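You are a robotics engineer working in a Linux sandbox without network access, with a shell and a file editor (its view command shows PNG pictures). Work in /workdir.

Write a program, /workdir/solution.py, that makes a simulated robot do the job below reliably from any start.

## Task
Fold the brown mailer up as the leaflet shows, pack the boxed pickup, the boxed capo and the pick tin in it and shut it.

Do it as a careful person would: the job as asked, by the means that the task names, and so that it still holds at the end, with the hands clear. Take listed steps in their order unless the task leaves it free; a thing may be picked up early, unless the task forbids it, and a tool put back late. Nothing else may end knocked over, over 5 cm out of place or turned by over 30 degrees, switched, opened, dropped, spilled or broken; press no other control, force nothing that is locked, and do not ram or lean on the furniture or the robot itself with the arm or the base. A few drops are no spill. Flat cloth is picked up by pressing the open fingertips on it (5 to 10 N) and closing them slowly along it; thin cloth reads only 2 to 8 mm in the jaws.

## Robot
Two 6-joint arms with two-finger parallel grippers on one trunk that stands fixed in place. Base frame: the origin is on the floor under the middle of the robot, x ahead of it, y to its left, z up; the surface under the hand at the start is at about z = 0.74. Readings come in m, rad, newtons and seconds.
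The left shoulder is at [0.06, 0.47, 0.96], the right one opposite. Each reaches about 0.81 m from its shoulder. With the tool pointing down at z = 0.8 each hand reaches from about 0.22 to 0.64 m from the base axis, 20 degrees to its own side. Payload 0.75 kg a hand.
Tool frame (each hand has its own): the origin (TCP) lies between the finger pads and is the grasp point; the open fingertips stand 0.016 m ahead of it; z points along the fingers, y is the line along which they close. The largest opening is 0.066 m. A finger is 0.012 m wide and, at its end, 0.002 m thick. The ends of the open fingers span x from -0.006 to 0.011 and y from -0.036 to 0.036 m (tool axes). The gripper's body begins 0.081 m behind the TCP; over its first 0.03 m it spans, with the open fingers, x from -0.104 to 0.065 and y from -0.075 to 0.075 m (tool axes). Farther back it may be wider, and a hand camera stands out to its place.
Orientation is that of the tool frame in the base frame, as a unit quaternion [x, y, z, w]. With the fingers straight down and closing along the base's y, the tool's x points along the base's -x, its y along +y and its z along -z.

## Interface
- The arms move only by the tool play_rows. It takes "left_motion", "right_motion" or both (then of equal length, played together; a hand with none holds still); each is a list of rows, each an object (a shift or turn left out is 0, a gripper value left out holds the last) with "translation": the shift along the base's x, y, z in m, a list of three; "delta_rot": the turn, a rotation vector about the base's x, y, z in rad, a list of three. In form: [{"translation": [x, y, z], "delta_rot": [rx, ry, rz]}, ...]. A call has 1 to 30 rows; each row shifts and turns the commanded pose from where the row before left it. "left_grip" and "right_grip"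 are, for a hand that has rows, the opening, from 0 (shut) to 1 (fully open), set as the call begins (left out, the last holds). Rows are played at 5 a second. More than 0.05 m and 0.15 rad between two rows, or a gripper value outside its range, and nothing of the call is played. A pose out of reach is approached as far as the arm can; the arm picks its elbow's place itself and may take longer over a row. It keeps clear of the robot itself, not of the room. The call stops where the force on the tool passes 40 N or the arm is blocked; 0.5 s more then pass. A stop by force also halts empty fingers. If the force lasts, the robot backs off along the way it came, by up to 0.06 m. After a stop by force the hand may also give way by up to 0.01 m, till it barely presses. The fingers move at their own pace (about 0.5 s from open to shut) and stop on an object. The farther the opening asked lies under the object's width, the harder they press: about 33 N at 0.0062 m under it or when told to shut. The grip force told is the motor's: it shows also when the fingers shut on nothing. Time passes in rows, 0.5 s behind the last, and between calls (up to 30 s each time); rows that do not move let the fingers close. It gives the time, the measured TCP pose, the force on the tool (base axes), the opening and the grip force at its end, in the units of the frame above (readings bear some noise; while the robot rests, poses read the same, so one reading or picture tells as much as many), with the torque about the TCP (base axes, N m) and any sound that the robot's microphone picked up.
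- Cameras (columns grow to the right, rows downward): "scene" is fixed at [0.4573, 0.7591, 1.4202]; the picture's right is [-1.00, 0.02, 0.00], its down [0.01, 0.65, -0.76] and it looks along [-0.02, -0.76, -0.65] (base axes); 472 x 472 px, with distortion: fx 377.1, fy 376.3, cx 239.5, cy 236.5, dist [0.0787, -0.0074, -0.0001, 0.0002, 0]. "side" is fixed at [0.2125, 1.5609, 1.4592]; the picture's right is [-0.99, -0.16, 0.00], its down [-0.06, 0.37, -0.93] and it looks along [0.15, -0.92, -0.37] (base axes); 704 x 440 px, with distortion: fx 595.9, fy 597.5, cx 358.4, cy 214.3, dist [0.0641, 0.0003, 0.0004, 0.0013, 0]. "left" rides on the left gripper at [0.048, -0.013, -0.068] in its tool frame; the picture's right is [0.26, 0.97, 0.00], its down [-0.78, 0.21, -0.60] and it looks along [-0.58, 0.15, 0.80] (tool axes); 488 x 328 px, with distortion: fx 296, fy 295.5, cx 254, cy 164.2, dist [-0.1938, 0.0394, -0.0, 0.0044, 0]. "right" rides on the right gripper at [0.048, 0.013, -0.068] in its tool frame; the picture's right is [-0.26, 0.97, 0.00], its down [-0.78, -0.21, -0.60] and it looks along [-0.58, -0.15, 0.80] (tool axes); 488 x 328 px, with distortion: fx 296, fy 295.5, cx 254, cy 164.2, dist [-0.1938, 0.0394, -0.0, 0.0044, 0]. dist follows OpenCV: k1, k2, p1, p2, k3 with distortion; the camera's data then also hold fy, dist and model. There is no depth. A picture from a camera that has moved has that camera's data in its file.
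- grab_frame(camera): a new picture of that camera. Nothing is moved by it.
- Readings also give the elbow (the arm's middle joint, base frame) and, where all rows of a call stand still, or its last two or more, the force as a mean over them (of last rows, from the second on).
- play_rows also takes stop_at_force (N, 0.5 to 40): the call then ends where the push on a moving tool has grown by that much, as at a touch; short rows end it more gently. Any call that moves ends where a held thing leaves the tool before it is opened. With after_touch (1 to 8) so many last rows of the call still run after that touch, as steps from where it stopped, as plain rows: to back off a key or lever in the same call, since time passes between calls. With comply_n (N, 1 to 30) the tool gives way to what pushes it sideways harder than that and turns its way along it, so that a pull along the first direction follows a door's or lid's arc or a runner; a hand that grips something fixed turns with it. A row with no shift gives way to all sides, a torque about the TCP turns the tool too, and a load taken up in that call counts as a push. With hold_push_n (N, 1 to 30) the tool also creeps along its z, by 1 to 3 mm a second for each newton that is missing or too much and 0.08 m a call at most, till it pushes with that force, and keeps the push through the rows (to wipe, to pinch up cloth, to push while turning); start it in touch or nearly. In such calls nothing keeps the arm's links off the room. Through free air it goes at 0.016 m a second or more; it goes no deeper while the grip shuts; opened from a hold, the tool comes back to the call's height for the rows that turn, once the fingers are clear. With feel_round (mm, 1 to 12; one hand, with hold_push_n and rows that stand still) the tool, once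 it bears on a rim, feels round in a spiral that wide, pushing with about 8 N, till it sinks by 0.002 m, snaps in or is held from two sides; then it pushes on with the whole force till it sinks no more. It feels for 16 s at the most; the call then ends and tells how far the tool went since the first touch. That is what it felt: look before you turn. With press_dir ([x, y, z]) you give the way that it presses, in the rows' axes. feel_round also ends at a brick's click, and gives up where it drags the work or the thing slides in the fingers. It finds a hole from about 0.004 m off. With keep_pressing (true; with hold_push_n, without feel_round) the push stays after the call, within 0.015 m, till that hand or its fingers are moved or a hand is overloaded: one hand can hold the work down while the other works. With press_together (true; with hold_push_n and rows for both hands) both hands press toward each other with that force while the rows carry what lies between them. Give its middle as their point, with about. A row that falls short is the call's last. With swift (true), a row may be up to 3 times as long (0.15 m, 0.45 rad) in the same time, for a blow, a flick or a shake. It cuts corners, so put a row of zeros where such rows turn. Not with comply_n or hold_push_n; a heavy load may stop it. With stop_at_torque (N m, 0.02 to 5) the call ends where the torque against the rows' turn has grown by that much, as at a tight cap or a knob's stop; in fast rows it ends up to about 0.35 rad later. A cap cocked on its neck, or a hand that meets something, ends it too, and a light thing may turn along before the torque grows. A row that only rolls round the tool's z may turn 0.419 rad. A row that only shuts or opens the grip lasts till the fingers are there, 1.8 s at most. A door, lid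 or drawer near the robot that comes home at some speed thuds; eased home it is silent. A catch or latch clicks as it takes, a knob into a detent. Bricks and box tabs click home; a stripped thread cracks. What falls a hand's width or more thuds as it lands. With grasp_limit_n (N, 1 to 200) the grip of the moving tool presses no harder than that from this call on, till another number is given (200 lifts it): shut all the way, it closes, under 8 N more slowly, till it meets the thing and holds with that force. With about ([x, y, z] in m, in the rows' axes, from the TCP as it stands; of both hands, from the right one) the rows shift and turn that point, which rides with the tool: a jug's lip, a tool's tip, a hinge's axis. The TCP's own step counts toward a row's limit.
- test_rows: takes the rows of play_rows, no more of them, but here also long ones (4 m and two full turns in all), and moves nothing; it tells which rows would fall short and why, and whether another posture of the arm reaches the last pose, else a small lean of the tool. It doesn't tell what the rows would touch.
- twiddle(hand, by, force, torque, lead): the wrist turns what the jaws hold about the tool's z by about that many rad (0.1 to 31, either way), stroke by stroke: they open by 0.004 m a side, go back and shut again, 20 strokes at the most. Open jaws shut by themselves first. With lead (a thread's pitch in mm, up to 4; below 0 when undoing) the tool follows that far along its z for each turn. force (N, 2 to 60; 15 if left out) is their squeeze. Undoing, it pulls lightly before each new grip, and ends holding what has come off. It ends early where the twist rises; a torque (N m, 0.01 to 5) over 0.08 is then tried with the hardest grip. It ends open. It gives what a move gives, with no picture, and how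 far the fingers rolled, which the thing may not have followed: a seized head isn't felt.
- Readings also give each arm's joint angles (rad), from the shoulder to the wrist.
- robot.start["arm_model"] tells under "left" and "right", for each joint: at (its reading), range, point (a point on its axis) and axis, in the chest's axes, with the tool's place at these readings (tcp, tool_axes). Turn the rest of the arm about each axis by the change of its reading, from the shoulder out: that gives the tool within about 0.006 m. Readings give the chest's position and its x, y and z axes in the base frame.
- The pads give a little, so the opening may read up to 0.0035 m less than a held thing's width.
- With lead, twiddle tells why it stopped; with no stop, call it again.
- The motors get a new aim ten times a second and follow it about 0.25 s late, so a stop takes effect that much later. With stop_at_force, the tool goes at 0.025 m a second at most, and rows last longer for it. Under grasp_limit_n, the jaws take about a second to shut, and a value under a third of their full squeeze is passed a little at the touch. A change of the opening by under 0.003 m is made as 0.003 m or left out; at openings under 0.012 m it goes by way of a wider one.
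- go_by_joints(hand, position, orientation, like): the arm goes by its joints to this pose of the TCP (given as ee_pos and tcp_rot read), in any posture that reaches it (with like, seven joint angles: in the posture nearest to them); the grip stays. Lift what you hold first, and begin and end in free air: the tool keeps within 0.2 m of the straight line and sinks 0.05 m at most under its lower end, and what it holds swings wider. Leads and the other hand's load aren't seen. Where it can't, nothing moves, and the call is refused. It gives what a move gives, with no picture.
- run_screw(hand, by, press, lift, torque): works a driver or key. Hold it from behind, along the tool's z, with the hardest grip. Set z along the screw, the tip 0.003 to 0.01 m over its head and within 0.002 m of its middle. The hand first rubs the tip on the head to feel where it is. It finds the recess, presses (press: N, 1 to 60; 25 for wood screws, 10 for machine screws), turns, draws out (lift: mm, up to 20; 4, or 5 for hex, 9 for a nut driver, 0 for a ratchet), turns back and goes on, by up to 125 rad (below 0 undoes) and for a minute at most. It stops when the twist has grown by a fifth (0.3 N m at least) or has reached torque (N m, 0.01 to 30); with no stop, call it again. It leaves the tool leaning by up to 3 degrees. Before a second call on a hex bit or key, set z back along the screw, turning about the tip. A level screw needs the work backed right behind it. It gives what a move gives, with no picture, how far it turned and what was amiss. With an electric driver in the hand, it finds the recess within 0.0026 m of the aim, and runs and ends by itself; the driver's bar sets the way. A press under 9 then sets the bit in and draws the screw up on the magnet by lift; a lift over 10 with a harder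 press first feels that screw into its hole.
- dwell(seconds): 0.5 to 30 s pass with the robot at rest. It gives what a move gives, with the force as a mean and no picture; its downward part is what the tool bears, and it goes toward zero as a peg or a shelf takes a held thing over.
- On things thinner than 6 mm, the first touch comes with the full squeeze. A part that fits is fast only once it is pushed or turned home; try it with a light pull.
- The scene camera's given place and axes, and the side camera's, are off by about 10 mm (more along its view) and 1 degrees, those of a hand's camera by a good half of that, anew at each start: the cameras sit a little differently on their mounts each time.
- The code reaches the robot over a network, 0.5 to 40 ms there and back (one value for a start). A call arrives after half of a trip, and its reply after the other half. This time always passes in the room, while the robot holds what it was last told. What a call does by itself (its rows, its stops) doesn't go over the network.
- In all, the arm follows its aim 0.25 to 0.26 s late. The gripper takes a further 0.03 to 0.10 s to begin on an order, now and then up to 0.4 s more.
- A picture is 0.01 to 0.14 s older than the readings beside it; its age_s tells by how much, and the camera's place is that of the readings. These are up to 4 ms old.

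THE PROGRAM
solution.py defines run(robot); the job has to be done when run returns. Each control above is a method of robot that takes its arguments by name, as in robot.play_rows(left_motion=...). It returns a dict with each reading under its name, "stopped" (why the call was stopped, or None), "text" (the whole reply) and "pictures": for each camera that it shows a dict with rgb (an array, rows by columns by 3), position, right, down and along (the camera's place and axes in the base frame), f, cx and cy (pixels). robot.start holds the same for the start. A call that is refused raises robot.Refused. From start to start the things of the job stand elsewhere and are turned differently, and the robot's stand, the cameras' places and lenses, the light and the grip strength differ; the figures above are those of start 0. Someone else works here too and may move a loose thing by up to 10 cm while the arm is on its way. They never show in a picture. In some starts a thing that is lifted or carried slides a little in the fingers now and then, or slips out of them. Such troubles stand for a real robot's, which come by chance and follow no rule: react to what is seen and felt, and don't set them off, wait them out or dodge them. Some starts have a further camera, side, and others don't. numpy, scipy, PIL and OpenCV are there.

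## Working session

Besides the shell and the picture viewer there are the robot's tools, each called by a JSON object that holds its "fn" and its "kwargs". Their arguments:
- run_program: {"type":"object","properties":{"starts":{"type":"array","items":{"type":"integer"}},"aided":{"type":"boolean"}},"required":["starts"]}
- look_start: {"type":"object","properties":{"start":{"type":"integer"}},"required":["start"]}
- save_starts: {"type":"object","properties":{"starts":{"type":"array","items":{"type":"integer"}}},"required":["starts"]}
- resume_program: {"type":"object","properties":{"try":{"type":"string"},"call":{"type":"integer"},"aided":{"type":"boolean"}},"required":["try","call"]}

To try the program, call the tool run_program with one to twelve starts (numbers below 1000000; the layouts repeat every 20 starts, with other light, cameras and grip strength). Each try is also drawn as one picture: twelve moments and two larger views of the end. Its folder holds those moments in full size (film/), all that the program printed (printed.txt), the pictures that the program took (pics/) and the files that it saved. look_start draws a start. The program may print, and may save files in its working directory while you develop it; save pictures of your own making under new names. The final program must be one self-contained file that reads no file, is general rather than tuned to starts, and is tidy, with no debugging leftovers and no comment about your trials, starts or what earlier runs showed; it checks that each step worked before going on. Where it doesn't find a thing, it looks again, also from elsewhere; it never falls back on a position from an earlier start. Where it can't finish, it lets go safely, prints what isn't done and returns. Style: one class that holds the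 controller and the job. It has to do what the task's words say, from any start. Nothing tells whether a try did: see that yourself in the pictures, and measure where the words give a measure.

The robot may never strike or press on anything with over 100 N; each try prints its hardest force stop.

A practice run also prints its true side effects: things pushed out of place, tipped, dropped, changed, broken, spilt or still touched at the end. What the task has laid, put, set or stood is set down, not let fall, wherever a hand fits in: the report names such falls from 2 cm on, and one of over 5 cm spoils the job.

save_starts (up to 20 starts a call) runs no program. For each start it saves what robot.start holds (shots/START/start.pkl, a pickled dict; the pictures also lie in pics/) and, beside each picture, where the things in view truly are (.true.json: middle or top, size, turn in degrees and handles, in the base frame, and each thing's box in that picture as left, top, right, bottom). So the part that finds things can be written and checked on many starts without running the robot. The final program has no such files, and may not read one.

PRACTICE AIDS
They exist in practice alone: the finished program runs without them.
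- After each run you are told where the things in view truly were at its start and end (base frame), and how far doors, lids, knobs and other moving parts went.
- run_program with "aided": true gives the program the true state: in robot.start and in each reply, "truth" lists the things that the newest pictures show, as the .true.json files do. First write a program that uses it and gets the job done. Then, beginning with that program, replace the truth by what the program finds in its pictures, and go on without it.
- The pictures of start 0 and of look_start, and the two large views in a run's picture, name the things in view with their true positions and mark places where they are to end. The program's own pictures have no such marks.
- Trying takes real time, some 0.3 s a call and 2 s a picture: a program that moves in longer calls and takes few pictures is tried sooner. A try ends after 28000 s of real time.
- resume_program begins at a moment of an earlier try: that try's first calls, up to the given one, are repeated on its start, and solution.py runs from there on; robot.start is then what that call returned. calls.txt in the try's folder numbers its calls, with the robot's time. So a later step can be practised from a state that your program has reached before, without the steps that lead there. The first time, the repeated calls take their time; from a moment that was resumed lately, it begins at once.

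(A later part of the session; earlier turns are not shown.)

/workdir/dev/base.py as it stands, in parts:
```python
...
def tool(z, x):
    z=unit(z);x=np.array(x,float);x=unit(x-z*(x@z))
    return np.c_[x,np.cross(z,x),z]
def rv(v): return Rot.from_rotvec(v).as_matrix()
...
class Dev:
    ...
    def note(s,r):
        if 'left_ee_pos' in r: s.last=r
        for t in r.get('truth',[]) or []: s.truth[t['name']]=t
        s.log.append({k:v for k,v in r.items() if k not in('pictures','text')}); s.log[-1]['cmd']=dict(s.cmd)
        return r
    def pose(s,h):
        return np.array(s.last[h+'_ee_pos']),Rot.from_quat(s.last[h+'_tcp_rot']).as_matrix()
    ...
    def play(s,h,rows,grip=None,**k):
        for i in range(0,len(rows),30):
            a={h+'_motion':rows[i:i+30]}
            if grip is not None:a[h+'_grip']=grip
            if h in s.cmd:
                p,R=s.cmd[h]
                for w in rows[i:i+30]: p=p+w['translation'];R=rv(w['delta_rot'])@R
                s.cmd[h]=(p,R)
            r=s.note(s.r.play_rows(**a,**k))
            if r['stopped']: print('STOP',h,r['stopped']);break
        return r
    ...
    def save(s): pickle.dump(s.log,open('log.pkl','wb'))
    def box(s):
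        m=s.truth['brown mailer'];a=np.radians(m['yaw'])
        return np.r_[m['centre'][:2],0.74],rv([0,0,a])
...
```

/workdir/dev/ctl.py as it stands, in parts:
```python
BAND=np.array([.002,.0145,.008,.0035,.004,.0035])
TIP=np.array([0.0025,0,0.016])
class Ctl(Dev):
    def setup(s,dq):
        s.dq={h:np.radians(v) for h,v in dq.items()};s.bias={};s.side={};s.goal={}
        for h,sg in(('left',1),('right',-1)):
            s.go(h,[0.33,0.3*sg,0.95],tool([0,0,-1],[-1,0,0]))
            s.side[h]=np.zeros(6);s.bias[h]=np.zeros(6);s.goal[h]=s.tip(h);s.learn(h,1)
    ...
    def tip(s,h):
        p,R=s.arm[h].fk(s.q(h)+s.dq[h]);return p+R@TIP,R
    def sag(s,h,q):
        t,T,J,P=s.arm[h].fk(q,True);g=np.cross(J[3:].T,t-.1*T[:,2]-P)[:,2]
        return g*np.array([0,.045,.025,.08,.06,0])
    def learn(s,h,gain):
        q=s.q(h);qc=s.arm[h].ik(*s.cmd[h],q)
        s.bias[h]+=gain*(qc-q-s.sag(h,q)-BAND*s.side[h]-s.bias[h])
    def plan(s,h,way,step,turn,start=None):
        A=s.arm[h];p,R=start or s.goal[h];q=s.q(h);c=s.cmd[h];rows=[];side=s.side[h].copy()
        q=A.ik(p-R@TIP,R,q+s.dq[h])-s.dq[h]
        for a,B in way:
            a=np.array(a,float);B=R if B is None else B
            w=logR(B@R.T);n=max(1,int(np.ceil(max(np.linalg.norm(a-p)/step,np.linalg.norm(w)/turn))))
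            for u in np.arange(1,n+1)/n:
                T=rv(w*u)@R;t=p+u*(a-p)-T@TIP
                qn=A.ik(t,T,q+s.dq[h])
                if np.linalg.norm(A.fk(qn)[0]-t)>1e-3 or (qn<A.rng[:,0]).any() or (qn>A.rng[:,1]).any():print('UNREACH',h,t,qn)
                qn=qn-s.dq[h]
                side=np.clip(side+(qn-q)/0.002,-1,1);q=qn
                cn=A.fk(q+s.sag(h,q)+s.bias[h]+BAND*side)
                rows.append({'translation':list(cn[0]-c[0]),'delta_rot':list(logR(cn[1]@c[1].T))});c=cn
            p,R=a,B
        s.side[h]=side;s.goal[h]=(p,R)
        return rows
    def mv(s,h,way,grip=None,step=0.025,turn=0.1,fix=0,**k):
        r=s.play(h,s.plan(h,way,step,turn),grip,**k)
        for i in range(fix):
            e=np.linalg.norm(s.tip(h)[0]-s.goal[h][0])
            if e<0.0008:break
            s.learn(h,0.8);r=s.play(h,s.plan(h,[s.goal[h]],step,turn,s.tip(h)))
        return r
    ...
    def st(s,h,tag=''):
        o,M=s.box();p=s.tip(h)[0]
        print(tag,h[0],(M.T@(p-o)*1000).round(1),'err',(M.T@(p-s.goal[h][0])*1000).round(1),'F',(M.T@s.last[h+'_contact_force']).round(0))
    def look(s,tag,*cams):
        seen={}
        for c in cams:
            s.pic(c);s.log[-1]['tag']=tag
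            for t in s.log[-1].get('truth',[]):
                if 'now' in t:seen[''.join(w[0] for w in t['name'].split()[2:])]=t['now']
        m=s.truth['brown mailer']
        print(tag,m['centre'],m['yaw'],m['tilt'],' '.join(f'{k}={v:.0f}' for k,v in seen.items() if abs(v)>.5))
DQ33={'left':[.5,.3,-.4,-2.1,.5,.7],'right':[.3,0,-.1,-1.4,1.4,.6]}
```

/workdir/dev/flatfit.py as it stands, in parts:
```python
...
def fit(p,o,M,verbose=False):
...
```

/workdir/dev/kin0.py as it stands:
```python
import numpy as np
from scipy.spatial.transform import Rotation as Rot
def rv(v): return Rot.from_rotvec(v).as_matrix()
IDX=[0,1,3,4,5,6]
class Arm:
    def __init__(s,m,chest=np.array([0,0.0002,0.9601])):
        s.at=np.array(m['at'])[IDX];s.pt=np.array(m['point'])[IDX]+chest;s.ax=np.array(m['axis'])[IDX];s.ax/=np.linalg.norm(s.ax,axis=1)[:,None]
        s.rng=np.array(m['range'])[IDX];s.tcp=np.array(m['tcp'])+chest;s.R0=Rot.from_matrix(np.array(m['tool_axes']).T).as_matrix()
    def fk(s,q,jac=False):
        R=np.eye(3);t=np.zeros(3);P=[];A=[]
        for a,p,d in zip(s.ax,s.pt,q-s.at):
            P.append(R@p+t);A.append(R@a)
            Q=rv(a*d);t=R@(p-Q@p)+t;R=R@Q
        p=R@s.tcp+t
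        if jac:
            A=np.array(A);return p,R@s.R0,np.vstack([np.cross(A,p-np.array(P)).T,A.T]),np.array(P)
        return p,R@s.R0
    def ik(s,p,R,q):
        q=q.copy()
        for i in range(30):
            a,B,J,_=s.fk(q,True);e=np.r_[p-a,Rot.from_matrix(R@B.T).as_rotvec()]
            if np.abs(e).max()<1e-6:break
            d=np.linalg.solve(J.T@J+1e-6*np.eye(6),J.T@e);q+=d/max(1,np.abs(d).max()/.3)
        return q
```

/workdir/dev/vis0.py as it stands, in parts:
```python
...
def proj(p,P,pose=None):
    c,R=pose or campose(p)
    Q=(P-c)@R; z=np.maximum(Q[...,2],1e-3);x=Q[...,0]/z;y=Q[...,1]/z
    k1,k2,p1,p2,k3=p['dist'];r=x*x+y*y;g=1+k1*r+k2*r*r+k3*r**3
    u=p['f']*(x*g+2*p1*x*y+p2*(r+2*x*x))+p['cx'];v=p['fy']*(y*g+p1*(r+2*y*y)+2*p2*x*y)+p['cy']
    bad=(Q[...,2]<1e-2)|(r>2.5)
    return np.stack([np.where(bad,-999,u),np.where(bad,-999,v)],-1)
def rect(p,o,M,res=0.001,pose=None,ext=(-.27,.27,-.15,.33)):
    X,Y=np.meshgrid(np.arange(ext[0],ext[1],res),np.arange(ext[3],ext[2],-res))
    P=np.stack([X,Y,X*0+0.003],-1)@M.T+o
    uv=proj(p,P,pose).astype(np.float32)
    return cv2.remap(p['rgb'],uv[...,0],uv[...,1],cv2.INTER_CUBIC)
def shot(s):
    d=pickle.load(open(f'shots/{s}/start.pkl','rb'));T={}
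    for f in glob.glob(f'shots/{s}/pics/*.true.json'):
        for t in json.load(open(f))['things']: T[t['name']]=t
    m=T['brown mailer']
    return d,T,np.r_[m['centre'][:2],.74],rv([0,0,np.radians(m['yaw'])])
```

View /workdir/tmp/a.png

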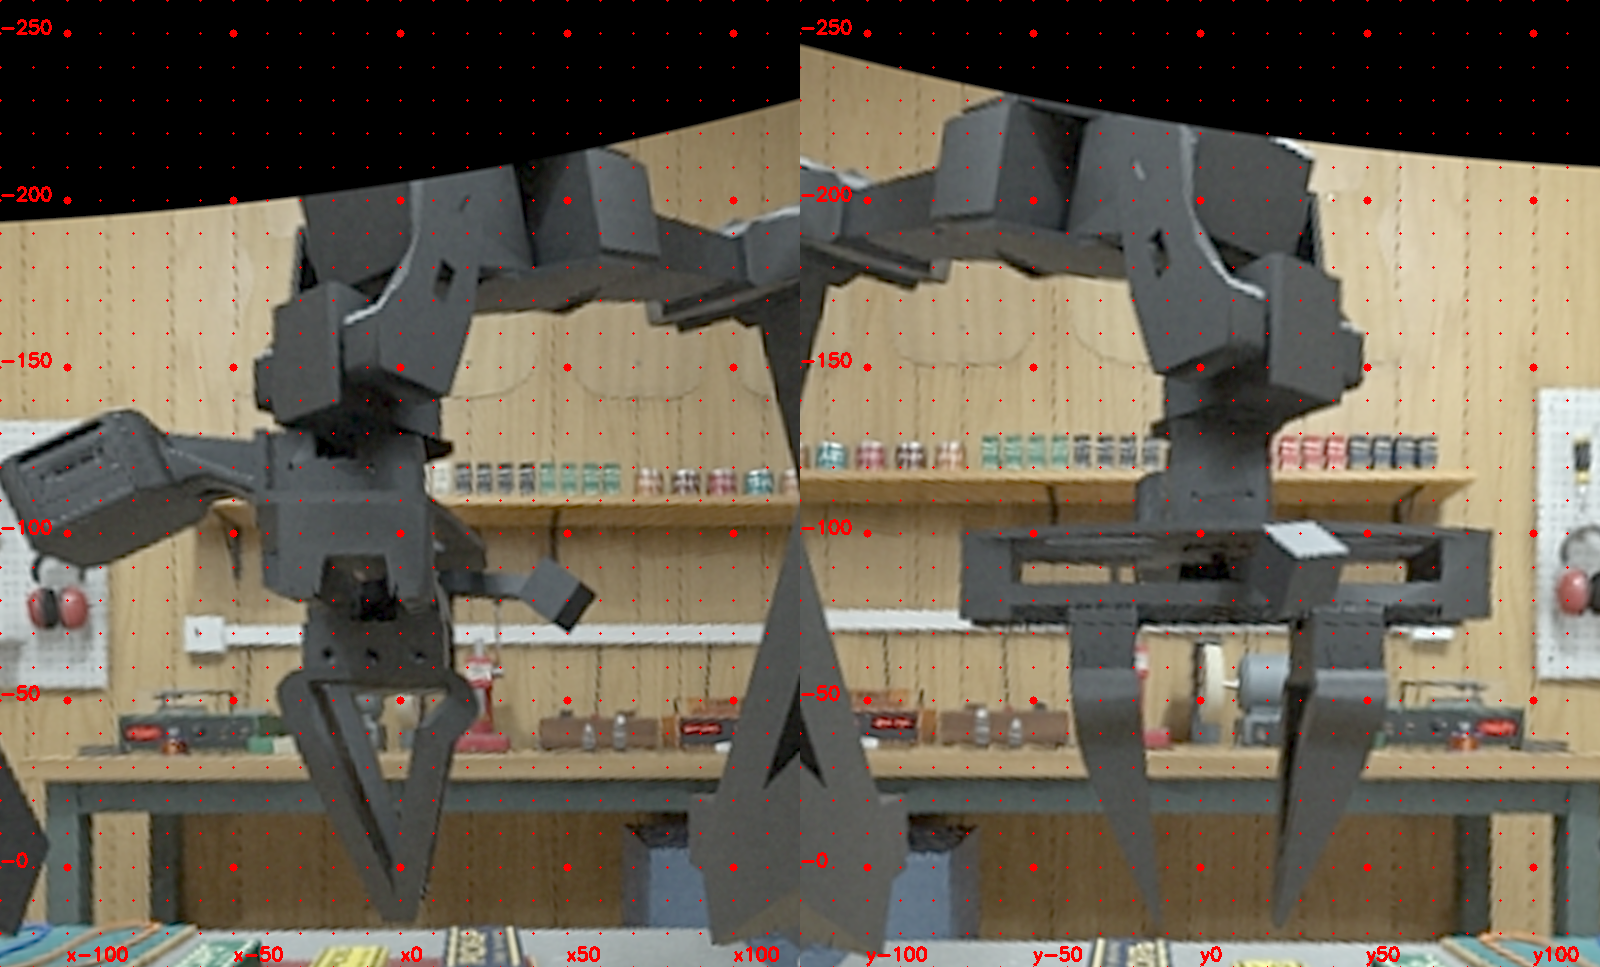

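```bash
cd /workdir; cat > tmp/map.py <<'E'
import sys;sys.path.insert(0,'dev')
from flatfit import *
out=[]
for s,z in [(12,.833),(0,.833),(2,.833),(10,.833),(0,.74),(4,.74),(9,.74),(10,.74)]:
    d,T,o,M=shot(s);p=d['pictures']['scene'];ps,n,res,sd,_=fit(p,o,M)
    im=rect(p,np.array([0,0,z-.003]),np.eye(3),.002,ps,(0,.9,-.65,.65))[...,::-1].copy()
    for x in np.arange(0,.9,.1):
        for y in np.arange(-.6,.65,.1):cv2.circle(im,(int(round(x/.002)),int(round((.65-y)/.002))),2,(0,0,255) if abs(y)>.01 else (0,255,255),-1)
    cv2.putText(im,f'{s} z={z} n={n}',(5,20),0,.6,(0,255,255),2);out.append(im)
cv2.imwrite('tmp/a.png',np.vstack([np.hstack(out[:4]),np.hstack(out[4:])]))
E
python3 tmp/map.py
```

```text
(no output)
```

View /workdir/tmp/a.png

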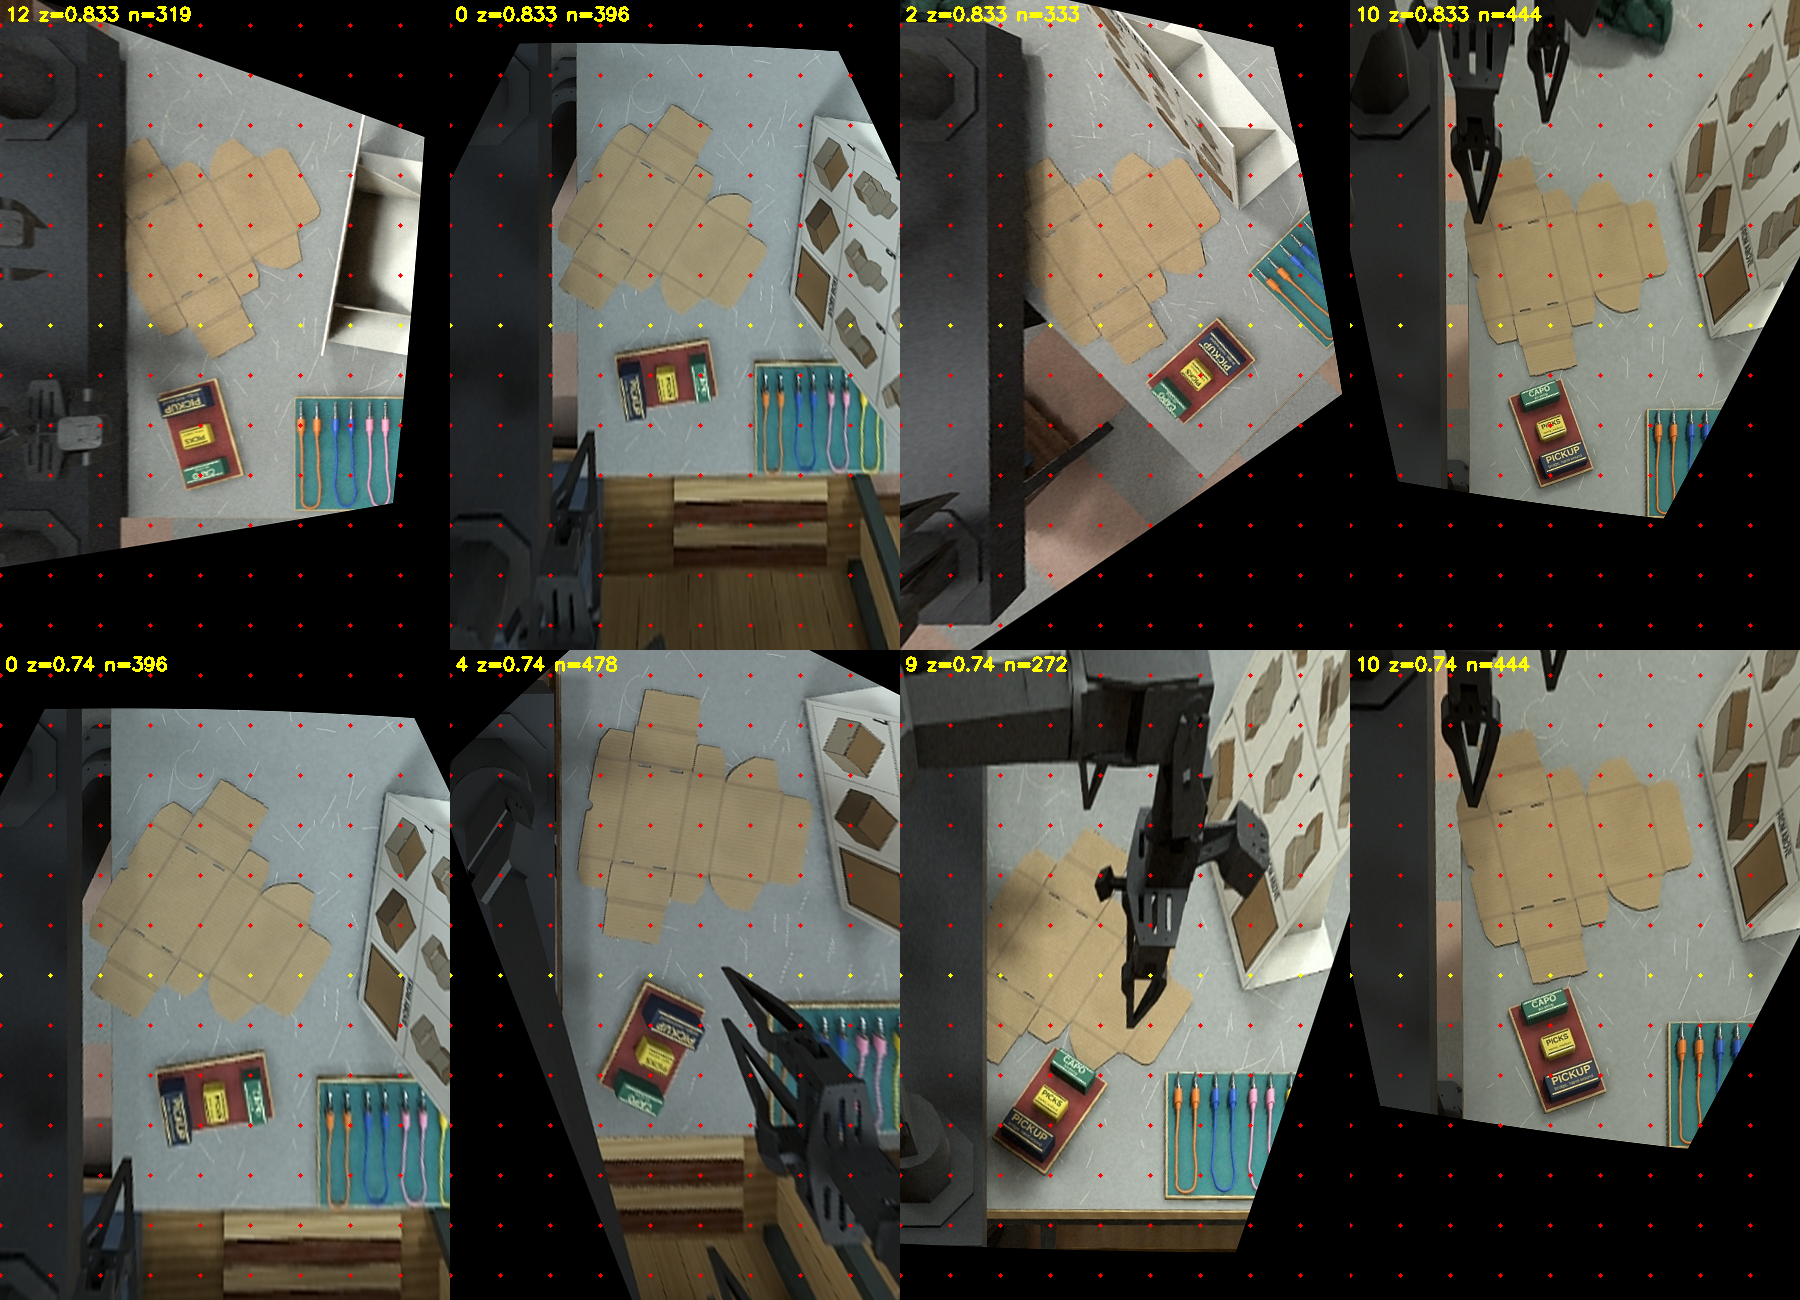

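```bash
cd /workdir; cat > dev/e4.py <<'E'
def run(robot):
    try: main(robot)
    finally: D.save()
def main(robot):
    global D
    D=d=Ctl(robot);d.setup(DQ33)
    o,M=d.box();W=lambda *p:o+M@(np.array(p)/1000);T=lambda z,x:M@tool(z,x)
    Rr=T([0,0,-1],[0,-1,0])
    d.mv('right',[(W(0,0,30),Rr)],grip=1,fix=2)
    d.mv('right',[(W(0,0,-6),Rr)],step=.01);d.st('right')
    M2=rv([0,0,-np.pi/2]);o2=np.array([.35,.08,.74])
    d.mv('right',[(o2+[0,0,-.006],M2@M.T@Rr)],step=.01,turn=.05);d.look('drag','scene');d.st('right')
    d.mv('right',[(o2+[0,0,.03],None)])
    o,M=d.box()
    Rr=T([-.4,0,-1],[-1,0,0])
    d.mv('right',[(W(30,0,30),Rr)],fix=2)
    d.mv('right',[(W(30,0,-8),Rr)],step=.01);d.st('right');d.look('hold','scene');o,M=d.box()
    Rl=T([1,0,-1],[0,-1,0])
    lo=lambda R:R[:,1]*0.034*np.sign(R[2,1])
    d.mv('left',[(W(-255,0,80)+lo(Rl),Rl)],grip=1);d.mv('left',[(W(-255,0,15)+lo(Rl),Rl)],fix=4);d.st('left')
    for z in (8,4,0,-4):
        d.mv('left',[(W(-255,0,z)+lo(Rl),Rl)],step=.005);d.st('left',z)
    d.look('down','left','scene')
    for x in (-250,-245,-240,-235,-230,-220):
        d.mv('left',[(W(x,0,-4)+lo(Rl),Rl)],step=.005);d.st('left',x);d.look(x,'left')
    for z in (5,15,30):
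        d.mv('left',[(W(-220,0,z)+lo(Rl),Rl)],step=.005);d.st('left',z);d.look(z,'left')
    d.look('end','scene','side')
E
cat dev/base.py dev/ctl.py dev/e4.py > solution.py
cat > dev/sheet.py <<'E'
import sys,pickle,cv2,numpy as np,glob
run=sorted(glob.glob(f'/workdir/runs/{sys.argv[1]}*'))[0]
L=pickle.load(open(run+'/log.pkl','rb'))
P=[(l.get('tag',''),)+l['pic'] for l in L if 'pic' in l]
sel=eval('P['+sys.argv[2]+']') if len(sys.argv)>2 and ':' in sys.argv[2] else [P[int(i)] for i in sys.argv[2].split(',')] if len(sys.argv)>2 and sys.argv[2][0].isdigit() else [p for p in P if len(sys.argv)<3 or p[1] in sys.argv[2]]
sys.path.insert(0,'/workdir/dev');from vis0 import proj
out=[];W,H=480,360
for tag,c,p in sel:
    im=p['rgb'][...,::-1]
    if c in('left','right'):im=cv2.resize(cv2.rotate(im,cv2.ROTATE_180),(W,322));im=np.vstack([im,np.zeros((H-322,W,3),np.uint8)])
    else:
        m=[t for l in L for t in l.get('truth',[]) if t['name']=='brown mailer'];ce=np.array(m[-1]['centre'] if m else [.36,.12,.74])+[0.03,0,.05]
        u=proj(p,ce);k=W/(0.62*p['f']/np.linalg.norm(ce-p['position']))
        im=cv2.warpAffine(im,np.array([[k,0,W/2-k*u[0]],[0,k,H/2-k*u[1]]]),(W,H),flags=cv2.INTER_CUBIC)
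    im=(255*(im/255.)**.75).astype(np.uint8);cv2.putText(im,f'{tag} {c}',(4,H-8),0,.6,(0,255,255),2);out.append(im)
n=min(4,len(out))
while len(out)%n:out.append(out[0]*0)
cv2.imwrite('/workdir/tmp/a.png',np.vstack([np.hstack(out[i:i+n]) for i in range(0,len(out),n)]))
print(len(P))
E
```

```text
(no output)
```

{"fn": "run_program", "kwargs": {"starts": [33], "aided": true}}

```text
start 33: the program ran to its end; ended at 38 s after 46 calls; force stops 1, the hardest at 42 N; side effects: order box is still touched; picture: runs/006_start33/film.png
truly, at the start (base frame, m): brown mailer middle [0.318, 0.037, 0.741], turned -68.0 degrees; boxed pickup middle [0.357, -0.29, 0.76], turned -87.0 degrees; brown mailer inside top [0.321, 0.038, 0.743], turned -68.0 degrees; boxed capo middle [0.511, -0.283, 0.758], turned -87.0 degrees; pick tin middle [0.434, -0.286, 0.757], turned -87.0 degrees; brown mailer back wall middle [0.407, 0.073, 0.741], turned to -0.0 degrees (shut 90.0, open 0.0); brown mailer front wall middle [0.229, 0.001, 0.741], turned to 0.0 degrees (shut 90.0, open 0.0); brown mailer right outer wall middle [0.369, -0.091, 0.741], turned to 0.0 degrees (shut 90.0, open 0.0); brown mailer right back ear middle [0.453, -0.046, 0.741], turned to 0.0 degrees (shut 90.0, open 0.0); brown mailer left back ear middle [0.358, 0.19, 0.741], turned to 0.0 degrees (shut 90.0, open 0.0); brown mailer left outer wall middle [0.266, 0.165, 0.741], turned to 0.0 degrees (shut 90.0, open 0.0); brown mailer lid middle [0.495, 0.108, 0.741], turned to -0.0 degrees (shut 90.0, open 0.0); brown mailer right wall top middle [0.383, -0.126, 0.741], turned to 0.0 degrees (shut 90.0, open 0.0); brown mailer right front ear middle [0.277, -0.117, 0.741],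 turned to -0.0 degrees (shut 90.0, open 0.0); red goods board middle [0.432, -0.287, 0.744], turned -87.0 degrees; brown mailer left front ear middle [0.182, 0.12, 0.741], turned to -0.0 degrees (shut 90.0, open 0.0)
truly, at the end (base frame, m): brown mailer middle [0.327, 0.042, 0.741], turned -72.0 degrees; boxed pickup middle [0.357, -0.29, 0.76], turned -87.0 degrees; brown mailer inside top [0.33, 0.043, 0.743], turned -72.0 degrees; boxed capo middle [0.511, -0.283, 0.758], turned -87.0 degrees; pick tin middle [0.434, -0.286, 0.757], turned -87.0 degrees; brown mailer left inner wall middle [0.26, 0.244, 0.742], turned to 0.0 degrees (shut 90.0, open 0.0); brown mailer back wall middle [0.418, 0.072, 0.741], turned to -0.0 degrees (shut 90.0, open 0.0); brown mailer left wall top middle [0.271, 0.209, 0.742], turned to -0.0 degrees (shut 90.0, open 0.0); brown mailer left outer wall middle [0.283, 0.173, 0.742], turned to 0.0 degrees (shut 90.0, open 0.0); brown mailer front wall middle [0.236, 0.012, 0.742], turned to 0.0 degrees (shut 90.0, open 0.0); brown mailer right outer wall middle [0.37, -0.089, 0.742], turned to 0.0 degrees (shut 90.0, open 0.0); brown mailer right back ear middle [0.457, -0.049, 0.742], turned to 0.0 degrees (shut 90.0, open 0.0); brown mailer left front ear middle [0.197, 0.133, 0.742], turned to 0.0 degrees (shut 90.0, open 0.0); brown mailer left back ear middle [0.376, 0.193, 0.742], turned to 0.0 degrees (shut 90.0, open 0.0); brown mailer right front ear middle [0.277, -0.109, 0.742], turned to 0.0 degrees (shut 90.0, open 0.0); brown mailer right wall top middle [0.382, -0.125, 0.742], turned to 0.0 degrees (shut 90.0, open 0.0)
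truly, parts that move: brown mailer back wall turns from 90 (shut) to 0 (open) degrees: -0 at the start, -0 to -0 on the way, -0 at the end; brown mailer front wall turns from 90 (shut) to 0 (open) degrees: 0 at the start, 0 to 0 on the way, 0 at the end; brown mailer right outer wall turns from 90 (shut) to 0 (open) degrees: 0 at the start, 0 to 0 on the way, 0 at the end; brown mailer right back ear turns from 90 (shut) to 0 (open) degrees: 0 at the start, 0 to 0 on the way, 0 at the end; brown mailer left back ear turns from 90 (shut) to 0 (open) degrees: 0 at the start, 0 to 0 on the way, 0 at the end; brown mailer left outer wall turns from 90 (shut) to 0 (open) degrees: 0 at the start, 0 to 0 on the way, 0 at the end; brown mailer lid turns from 90 (shut) to 0 (open) degrees: -0 at the start, -0 to -0 on the way, -0 at the end; brown mailer right wall top turns from 90 (shut) to 0 (open) degrees: 0 at the start, 0 to 0 on the way, 0 at the end
0.7857] [1.0442 1.3822 0.0996 0.0915 1.638  1.333 ]
UNREACH right [0.3505 0.0628 0.7856] [ 1.032   1.4718 -0.0795  0.1217  1.7153  1.4276]
UNREACH right [0.3499 0.0584 0.7855] [ 1.02    1.5405 -0.2159  0.1512  1.7682  1.5239]
UNREACH right [0.3492 0.0541 0.7853] [ 1.0084  1.5953 -0.3235  0.1798  1.8039  1.6212]
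UNREACH right [0.3484 0.0497 0.7851] [ 0.9972  1.6436 -0.4174  0.2071  1.8301  1.7195]
UNREACH right [0.3476 0.0453 0.7849] [ 0.9866  1.6881 -0.5029  0.2328  1.8495  1.8187]
UNREACH right [0.3467 0.041  0.7847] [ 0.9765  1.7299 -0.5826  0.2565  1.8635  1.9186]
UNREACH right [0.3457 0.0367 0.7846] [ 0.9672  1.7698 -0.6577  0.278   1.8731  2.0189]
UNREACH right [0.3447 0.0323 0.7843] [ 0.9585  1.8082 -0.7292  0.2968  1.879   2.1194]
UNREACH right [0.3436 0.0281 0.7841] [ 0.9508  1.8452 -0.7975  0.3128  1.8815  2.22  ]
UNREACH right [0.3425 0.0238 0.7839] [ 0.944   1.8811 -0.863   0.3255  1.8811  2.3205]
 r [25.9 18.   6.5] err [-6.   4.  14.5] F [  9. -10.  14.]
hold [0.317, 0.058, 0.741] -73.0 0 
 l [-230.5   -3.5   37.5] err [-0.3 -2.2 -1.6] F [-4. -3.  5.]
8 l [-229.4   -3.9   32.3] err [ 0.9 -2.7  0.3] F [-2. -3.  6.]
4 l [-229.2   -3.9   28.1] err [ 1.1 -2.6  0.1] F [-2. -4.  7.]
0 l [-229.    -3.4   25. ] err [ 1.3 -2.1  1. ] F [-7. -4. 17.]
STOP left stopped in row 1 (left hand): the force on the tool passed its limit at 42 N (the readings are from after the stop); the commanded pose is now the measured one
-4 l [-229.3   -2.6   25.3] err [ 1.  -1.4  5.3] F [-5. -1.  2.]
down [0.318, 0.059, 0.742] -73.0 0 
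-250 l [-227.7   -2.4   25.2] err [-3.4 -0.9  5.2] F [-16.  -2.  13.]
-250 [0.318, 0.06, 0.742] -73.0 0 
-245 l [-222.7   -3.7   26.1] err [-2.1 -1.5  6.1] F [-5. -2.  4.]
-245 [0.319, 0.059, 0.741] -73.0 0 
-240 l [-222.7   -1.7   25.3] err [-3.6 -2.3  5.3] F [-7. -3. -4.]
-240 [0.321, 0.056, 0.741] -72.0 0 
-235 l [-223.4   -1.6   26.7] err [-2.  -2.4  6.6] F [-5. -1. -8.]
-235 [0.323, 0.049, 0.741] -72.0 0 
-230 l [-222.4   -1.    28. ] err [-1.6 -1.   7.9] F [-6. -2. -8.]
-230 [0.325, 0.045, 0.741] -72.0 0 
-220 l [-212.8   -2.    29.5] err [ 1.5 -0.8  9.5] F [-4. -2. -5.]
-220 [0.327, 0.042, 0.741] -72.0 0 
5 l [-214.3   -4.    36.3] err [-0.  -2.8  7.3] F [  3.   3. -10.]
5 [0.327, 0.042, 0.741] -72.0 0 
15 l [-213.8   -3.4   46.7] err [ 0.4 -2.2  7.7] F [  3.   4. -10.]
15 [0.327, 0.042, 0.741] -72.0 0 
30 l [-214.2   -3.8   62.4] err [ 0.1 -2.7  8.4] F [ 4.  4. -8.]
30 [0.327, 0.042, 0.741] -72.0 0 
end [0.327, 0.042, 0.741] -72.0 0
```

```bash
cd /workdir; python3 - <<'E'
b=open('dev/base.py').read()
b=b.replace("if r['stopped']: print('STOP',h,r['stopped']);break","if r['stopped']: print('STOP',h,r['stopped'][:90]);s.cmd[h]=s.pose(h);break")
open('dev/base.py','w').write(b)
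c=open('dev/ctl.py').read()
c=c.replace("print('UNREACH',h,t,qn)","raise Exception(f'UNREACH {h} {t} {qn}')")
open('dev/ctl.py','w').write(c)
E
cat > dev/e4.py <<'E'
def run(robot):
    try: main(robot)
    finally: D.save()
def main(robot):
    global D
    D=d=Ctl(robot);d.setup(DQ33)
    o,M=d.box();W=lambda *p:o+M@(np.array(p)/1000);T=lambda z,x:M@tool(z,x)
    Rr=T([0,0,-1],[0,-1,0])
    d.mv('left',[(W(0,0,30),Rr)],grip=1,fix=2)
    d.mv('left',[(W(0,0,-6),Rr)],step=.01);d.st('left')
    M2=rv([0,0,-np.pi/2]);o2=np.array([.35,.07,.74])
    d.mv('left',[(o2+[0,0,-.006],M2@M.T@Rr)],step=.01,turn=.05);d.look('drag','scene');d.st('left')
    d.mv('left',[(o2+[0,0,.03],None),(o2+[0,.15,.1],None)]);d.look('up','scene')
    o,M=d.box()
    Rr=T([-.5,.2,-1],[-1,0,0]);Rr=T([-.5,0,-1],[-1,0,0])
    d.mv('right',[(W(60,0,30),Rr)],fix=2)
    d.mv('right',[(W(60,0,-15),Rr)],step=.01);d.st('right');d.look('hold','scene');o,M=d.box()
    Rl=T([1,0,-1.3],[0,-1,0])
    lo=lambda R:R[:,1]*0.034*np.sign(R[2,1])
    d.mv('left',[(W(-252,0,80)+lo(Rl),Rl)],grip=1);d.mv('left',[(W(-252,0,10)+lo(Rl),Rl)],fix=4);d.st('left')
    for z in (4,0):
        d.mv('left',[(W(-252,0,z)+lo(Rl),Rl)],step=.005);d.st('left',z)
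    d.mv('left',[(W(-240,0,0)+lo(Rl),Rl)],step=.003);d.st('left');d.st('right');d.look('edge','left')
    for a in (8,16,30,45,60):
        a_=np.radians(a)
        d.mv('left',[(W(-176-64*np.cos(a_),0,64*np.sin(a_))+lo(Rl),Rl)],step=.003);d.st('left',a);d.look(a,'left')
    d.look('top','scene','side')
    d.mv('left',[(W(-176-90*np.cos(a_),0,90*np.sin(a_))+lo(Rl),Rl),(W(-260,0,80)+lo(Rl),Rl)],step=.005);d.look('free','left','scene')
    d.note(robot.dwell(seconds=10));d.look('10s','left','side')
E
cat dev/base.py dev/ctl.py dev/e4.py > solution.py
```

```text
(no output)
```

{"fn": "run_program", "kwargs": {"starts": [33], "aided": true}}

```text
start 33: the program ran to its end; ended at 51 s after 42 calls; force stops 1, the hardest at 46 N; side effects: order box is still touched; picture: runs/007_start33/film.png
truly, at the start (base frame, m): brown mailer middle [0.318, 0.037, 0.741], turned -68.0 degrees; boxed pickup middle [0.357, -0.29, 0.76], turned -87.0 degrees; brown mailer inside top [0.321, 0.038, 0.743], turned -68.0 degrees; boxed capo middle [0.511, -0.283, 0.758], turned -87.0 degrees; pick tin middle [0.434, -0.286, 0.757], turned -87.0 degrees; brown mailer back wall middle [0.407, 0.073, 0.741], turned to -0.0 degrees (shut 90.0, open 0.0); brown mailer front wall middle [0.229, 0.001, 0.741], turned to 0.0 degrees (shut 90.0, open 0.0); brown mailer right outer wall middle [0.369, -0.091, 0.741], turned to 0.0 degrees (shut 90.0, open 0.0); brown mailer right back ear middle [0.453, -0.046, 0.741], turned to 0.0 degrees (shut 90.0, open 0.0); brown mailer left back ear middle [0.358, 0.19, 0.741], turned to 0.0 degrees (shut 90.0, open 0.0); brown mailer left outer wall middle [0.266, 0.165, 0.741], turned to 0.0 degrees (shut 90.0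, open 0.0); brown mailer lid middle [0.495, 0.108, 0.741], turned to -0.0 degrees (shut 90.0, open 0.0); brown mailer right wall top middle [0.383, -0.126, 0.741], turned to 0.0 degrees (shut 90.0, open 0.0); brown mailer right front ear middle [0.277, -0.117, 0.741], turned to -0.0 degrees (shut 90.0, open 0.0); red goods board middle [0.432, -0.287, 0.744], turned -87.0 degrees; brown mailer left front ear middle [0.182, 0.12, 0.741], turned to -0.0 degrees (shut 90.0, open 0.0)
truly, at the end (base frame, m): brown mailer middle [0.356, 0.069, 0.741], turned -75.0 degrees; boxed pickup middle [0.357, -0.29, 0.76], turned -87.0 degrees; brown mailer inside top [0.36, 0.07, 0.743], turned -75.0 degrees; boxed capo middle [0.511, -0.283, 0.758], turned -87.0 degrees; pick tin middle [0.434, -0.286, 0.757], turned -87.0 degrees; brown mailer right outer wall middle [0.392, -0.064, 0.741], turned to -0.0 degrees (shut 90.0, open 0.0); brown mailer right wall top middle [0.402, -0.101, 0.741], turned to 0.0 degrees (shut 90.0, open 0.0); brown mailer right back ear middle [0.481, -0.029, 0.742], turned to 0.0 degrees (shut 90.0, open 0.0); brown mailer back wall middle [0.449, 0.094, 0.741], turned to -0.0 degrees (shut 90.0, open 0.0); brown mailer right front ear middle [0.298, -0.079, 0.742], turned to 0.0 degrees (shut 90.0, open 0.0); brown mailer left inner wall middle [0.3, 0.275, 0.742], turned to -0.0 degrees (shut 90.0, open 0.0); brown mailer front wall middle [0.264, 0.044, 0.742], turned to 0.0 degrees (shut 90.0, open 0.0); brown mailer left wall top middle [0.31, 0.239, 0.742], turned to -0.0 degrees (shut 90.0, open 0.0); brown mailer right inner wall middle [0.412, -0.137, 0.741], turned to -0.0 degrees (shut 90.0, open 0.0); brown mailer left outer wall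 middle [0.32, 0.202, 0.742], turned to 0.0 degrees (shut 90.0, open 0.0); brown mailer left front ear middle [0.231, 0.167, 0.742], turned to 0.0 degrees (shut 90.0, open 0.0)
truly, parts that move: brown mailer back wall turns from 90 (shut) to 0 (open) degrees: -0 at the start, -0 to -0 on the way, -0 at the end; brown mailer front wall turns from 90 (shut) to 0 (open) degrees: 0 at the start, 0 to 0 on the way, 0 at the end; brown mailer right outer wall turns from 90 (shut) to 0 (open) degrees: 0 at the start, 0 to 0 on the way, -0 at the end; brown mailer right back ear turns from 90 (shut) to 0 (open) degrees: 0 at the start, 0 to 0 on the way, 0 at the end; brown mailer left back ear turns from 90 (shut) to 0 (open) degrees: 0 at the start, 0 to 0 on the way, 0 at the end; brown mailer left outer wall turns from 90 (shut) to 0 (open) degrees: 0 at the start, 0 to 0 on the way, 0 at the end; brown mailer lid turns from 90 (shut) to 0 (open) degrees: -0 at the start, -0 to -0 on the way, -0 at the end; brown mailer right wall top turns from 90 (shut) to 0 (open) degrees: 0 at the start, 0 to 0 on the way, 0 at the end
 l [-0.9  0.4  5. ] err [ 0.1 -0.  11. ] F [-12.  -2.  22.]
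drag [0.348, 0.058, 0.741] -74.0 0 
 l [-3.1 -5.   5.4] err [  7.9 -10.2  11.4] F [12. -0.  5.]
up [0.349, 0.06, 0.742] -74.0 0 
 r [59.6  1.6  6.3] err [-7.8  7.7 21.3] F [ 10. -10.  26.]
hold [0.354, 0.069, 0.741] -75.0 0 
 l [-225.3   -2.1   30.7] err [-0.9 -0.8 -0.1] F [-0.  1. -8.]
4 l [-224.5   -1.4   24.5] err [-0.2 -0.1 -0.3] F [-4. -3.  6.]
0 l [-224.3   -1.1   21.5] err [0.  0.1 0.8] F [-8. -5. 17.]
STOP left stopped in row 5 (left hand): the force on the tool passed its limit at 46 N (the readings
 l [-224.3    0.2   21.3] err [-11.9   1.4   0.6] F [-2. -2.  3.]
 r [59.7  1.3  7.2] err [-8.4  8.6 22.2] F [ 3. -4.  2.]
edge [0.355, 0.07, 0.741] -75.0 0 
8 l [-212.    -0.    34.2] err [0.9 1.9 4.5] F [-1.  1. -8.]
8 [0.356, 0.069, 0.741] -75.0 0 
16 l [-209.7    0.1   43. ] err [1.4 2.  4.6] F [-1. -0. -6.]
16 [0.356, 0.069, 0.741] -75.0 0 
30 l [-201.9    0.7   58.4] err [3.1 2.7 5.7] F [-2.  0. -8.]
30 [0.356, 0.069, 0.741] -75.0 0 
45 l [-192.7    1.5   71.9] err [2.1 3.4 5.9] F [-1. -1. -7.]
45 [0.356, 0.069, 0.741] -75.0 0 
60 l [-179.8    1.4   82.3] err [1.8 3.4 6.2] F [-2. -1. -4.]
60 [0.356, 0.069, 0.741] -75.0 0 
top [0.356, 0.069, 0.741] -75.0 0 
free [0.356, 0.069, 0.741] -75.0 0 
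10s [0.356, 0.069, 0.741] -75.0 0
```

```bash
cd /workdir; cat > tmp/k.py <<'E'
import sys;sys.path.insert(0,'dev')
from kin0 import *;import pickle,cv2
np.set_printoptions(precision=2,suppress=True,linewidth=200)
for run in ['007_start33','005_start33']:
 L=pickle.load(open(f'runs/{run}/log.pkl','rb')) if run[2]=='7' else pickle.load(open(f'runs/006_start33/log.pkl','rb'))[:9]
 for h in ['left','right']:
  A=Arm(L[0]['arm_model'][h]);prev=None
  for i,l in enumerate(L[:26]):
    if h+'_ee_pos' in l and h in l['cmd']:
        if prev is not None and np.allclose(prev,l['cmd'][h][0]):continue
        prev=l['cmd'][h][0]
        q=np.array(l[h+'_joint angles'])[IDX]
        qm=A.ik(np.array(l[h+'_ee_pos']),Rot.from_quat(l[h+'_tcp_rot']).as_matrix(),q)
        qc=A.ik(*l['cmd'][h],q)
        J=A.fk(qm,True)[2];tau=J[:3].T@l[h+'_contact_force'];tw=J[3:].T@l[h+'_wrist_torque']
        if run[2]=='7':print(i,h[0],'z%.3f'%l[h+'_ee_pos'][2],'err',((qc-qm)*1000).round(0),'tau',(tau+tw).round(1),'Jz',J[2],l[h+'_contact_force'])
E
python3 tmp/k.py
```

```text
1 l z0.943 err [ -3. -22.   1.  -1.  -2.   1.] tau [-0.  -0.2 -3.4  0.1 -2.   0. ] Jz [-0.   -0.32 -0.27  0.    0.    0.  ] [8.8, -5.7, 0.4]
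3 l z0.790 err [-1. -9. -9.  4. -2.  1.] tau [-0.5  0.8  4.  -0.4  2.5 -0.1] Jz [-0.   -0.5  -0.26  0.01 -0.   -0.  ] [-6.2, 12.3, 2.5]
4 l z0.787 err [  0. -13.  -2.   2. -11.  -4.] tau [-0.3  0.2  3.   0.   2.3  0.1] Jz [-0.   -0.51 -0.26  0.01 -0.   -0.  ] [-4.9, 9.2, 3.6]
5 l z0.784 err [  1. -31.   8.  -5.  -6.  -4.] tau [ 0.2 -1.1 -3.7  0.3 -2.2  0.1] Jz [-0.   -0.5  -0.26  0.01 -0.   -0.  ] [5.9, -10.7, -1.5]
6 l z0.762 err [  1.  15.  -1.  -4. -19.   5.] tau [ 0.1 -7.5  0.1  0.   3.3 -0. ] Jz [-0.   -0.5  -0.25  0.01 -0.   -0.  ] [-6.3, 10.6, 21.5]
7 l z0.762 err [-26. -11.  -0. -10.   1. -20.] tau [ 2.  -4.3 -5.   0.7 -1.8  0.1] Jz [-0.   -0.5  -0.25  0.01 -0.01 -0.  ] [3.1, -11.8, 5.1]
9 l z0.856 err [ -0. -28.  -1.  -1.   2.  -4.] tau [-0.2  0.3 -3.5  0.1 -2.6  0.1] Jz [-0.   -0.38 -0.24  0.   -0.   -0.  ] [9.0, -7.5, -4.7]
15 l z0.855 err [ -5. -19.   4.   8.   5.  -0.] tau [-0.6  0.5 -2.5  0.4 -1.3 -0.1] Jz [-0.   -0.27 -0.23  0.06  0.06 -0.  ] [8.4, -3.6, -5.5]
16 l z0.782 err [-5.  1. -6.  6.  5. -6.] tau [ 0.2 -0.6  0.6 -0.3  0.1 -0.1] Jz [-0.   -0.27 -0.13  0.02  0.11 -0.  ] [-2.3, 1.2, 4.1]
17 l z0.783 err [ -7.  -1.  -6.  14.   9. -11.] tau [ 0.9 -0.4  1.8 -0.5  0.4 -0.1] Jz [-0.   -0.27 -0.14  0.02  0.11 -0.  ] [-5.5, 0.3, 5.2]
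18 l z0.784 err [  3. -11.   5.  10.  -0.  -4.] tau [ 0.2 -0.1 -0.6  0.2 -0.   0. ] Jz [-0.   -0.28 -0.14  0.03  0.11 -0.  ] [1.2, -2.0, -0.6]
19 l z0.783 err [  3. -23.   6.   5.  -2.   0.] tau [-1.2  0.8 -2.3  0.5 -0.9 -0.1] Jz [-0.   -0.27 -0.14  0.02  0.11 -0.  ] [7.7, 0.3, -8.0]
20 l z0.784 err [  1. -22.  -5.  -2.   9.  -1.] tau [-0.4  2.1  0.9 -0.  -1.2  0.1] Jz [-0.   -0.27 -0.14  0.02  0.11 -0.  ] [0.5, 0.5, -7.8]
21 l z0.777 err [  0.  -3. -12. -10.   5.  10.] tau [ 0.1 -0.7  1.3 -0.3  0.  -0. ] Jz [-0.   -0.27 -0.13  0.02  0.11 -0.  ] [-3.9, 2.6, 5.9]
22 l z0.774 err [  2.   1. -11.  -1.   4.  -3.] tau [-0.1 -2.6  2.3 -0.6  0.4 -0. ] Jz [-0.   -0.27 -0.13  0.02  0.12 -0.  ] [-7.1, 6.2, 17.1]
23 l z0.774 err [ 46.  10. -32.  19.  -6. -23.] tau [ 0.1 -0.2  1.  -0.1  0.   0.1] Jz [-0.   -0.28 -0.13  0.02  0.11 -0.  ] [-2.7, 0.9, 3.1]
25 l z0.787 err [  4. -14.  -2.  -0.  -2.  14.] tau [-0.5  2.3  1.1 -0.  -0.9  0.1] Jz [-0.   -0.29 -0.15  0.03  0.11 -0.  ] [0.7, 1.4, -8.4]
2 r z0.944 err [  2. -24.   4.   0.  -7.   4.] tau [-0.1  0.2 -2.9 -0.1 -1.8 -0. ] Jz [ 0.   -0.32 -0.27  0.    0.01  0.  ] [8.9, 5.1, -0.5]
11 r z0.788 err [  3.  -5. -19.   2.  -4.  11.] tau [ 0.6  0.2  3.1 -0.4  2.2 -0.1] Jz [ 0.   -0.55 -0.3   0.06 -0.02 -0.  ] [-7.0, -9.1, 3.5]
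12 r z0.785 err [  1.  -3. -21.  -1.   9.   4.] tau [ 0.7  0.6  3.7 -0.3  2.2  0.1] Jz [ 0.   -0.56 -0.3   0.06 -0.02 -0.  ] [-9.0, -10.6, 2.9]
13 r z0.761 err [  4.  20.   2. -11. -19. -21.] tau [ -0.2 -10.7  -1.8   0.8   3.    0.1] Jz [ 0.   -0.57 -0.3   0.06 -0.02 -0.  ] [-7.0, -12.5, 25.7]
```

```bash
cd /workdir; python3 - <<'E'
c=open('dev/ctl.py').read()
c=c.replace("TIP=np.array([0.0025,0,0.016])","TIP=np.array([0.0025,0,0.016])\nSTIFF=np.array([75,265,227,14,37,14.])")
c=c.replace("s.bias={};","s.bias={};s.push={'left':np.zeros(3),'right':np.zeros(3)};s.off={'left':TIP,'right':TIP};")
c=c.replace("p,R=s.arm[h].fk(s.q(h)+s.dq[h]);return p+R@TIP,R","p,R=s.arm[h].fk(s.q(h)+s.dq[h]);return p+R@s.off[h],R\n    def use(s,h,off):\n        p,R=s.goal[h];s.goal[h]=(p+R@(off-s.off[h]),R);s.off[h]=off")
c=c.replace("return g*np.array([0,.045,.025,.08,.06,0])","return g*np.array([0,.045,.025,.08,.06,0])+np.cross(J[3:].T,t+T@s.off[h]-P)@s.push[h]/STIFF")
c=c.replace("A=s.arm[h];p,R=start or","TIP=s.off[h];A=s.arm[h];p,R=start or")
open('dev/ctl.py','w').write(c)
E
cat >> dev/ctl.py <<'E'
def press(d,h,f,depth=0.003):
    p,R=d.goal[h];z=d.tip(h)[0][2];d.learn(h,.8)
    for i in range(12):
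        p=p-[0,0,.003];d.mv(h,[(p,R)],step=.003)
        if d.tip(h)[0][2]-p[2]>depth:break
    d.goal[h]=(np.r_[p[:2],d.tip(h)[0][2]],R);d.push[h]=np.array([0,0,-f]);d.mv(h,[d.goal[h]])
def unpress(d,h,up=.03):
    d.push[h]=np.zeros(3);d.mv(h,[d.goal[h],(d.goal[h][0]+[0,0,up],None)],step=.01)
def run(robot):
    global D
    D=Ctl(robot)
    try: main(D)
    finally: D.save()
E
cat > dev/e4.py <<'E'
def main(d):
    d.setup(DQ33)
    o,M=d.box();W=lambda *p:o+M@(np.array(p)/1000);T=lambda z,x:M@tool(z,x)
    # turn the blank by dragging it at the front left ear
    d.mv('left',[(W(-100,0,60),T([0,0,-1],[0,-1,0])),(W(-100,0,10),None)],grip=0,fix=1)
    press(d,'left',6);d.st('left')
    d.mv('left',[(d.goal['left'][0]+[.06,.04,0],rv([0,0,-.38])@d.goal['left'][1])],step=.005,turn=.03);d.st('left');d.look('drag','scene')
    unpress(d,'left');d.mv('left',[([.33,.3,.85],None)]);d.look('up','scene')
    o,M=d.box()
    Rr=T([-.5,0,-1],[-1,0,0])
    d.mv('right',[(W(60,0,60),Rr),(W(60,0,10),Rr)],grip=0,fix=1)
    press(d,'right',8);d.st('right');d.look('hold','scene');o,M=d.box()
    Rl=T([1,0,-1.7],[0,-1,0])
    d.use('left',TIP+[0,-0.034*np.sign(Rl[2,1]),0])
    d.mv('left',[(W(-252,0,80),Rl),(W(-252,0,7),Rl)],grip=1,fix=3);d.st('left')
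    press(d,'left',1,.0015);d.st('left');d.look('down','left')
    for i in range(3):
        d.mv('right',[(d.goal['right'][0]+M@[-.005,0,0],None)],step=.003);d.st('right');d.st('left');d.look('push','left')
    p0=M.T@(d.tip('left')[0]-o)*1000;d.push['left']=M@[2,0,0]
    for a in (8,16,30,45,60):
        a_=np.radians(a)
        d.mv('left',[(W(p0[0]+68-68*np.cos(a_),0,p0[2]+68*np.sin(a_)),Rl)],step=.003);d.st('left',a);d.look(a,'left')
    d.look('top','scene','side');d.push['left']=np.zeros(3)
    d.mv('left',[(W(-176-90*np.cos(a_),0,90*np.sin(a_)),Rl),(W(-260,0,80),Rl)],step=.005);d.look('free','left','scene')
    d.note(d.r.dwell(seconds=10));d.look('10s','left','side')
E
cat dev/base.py dev/ctl.py dev/e4.py > solution.py
```

```text
(no output)
```

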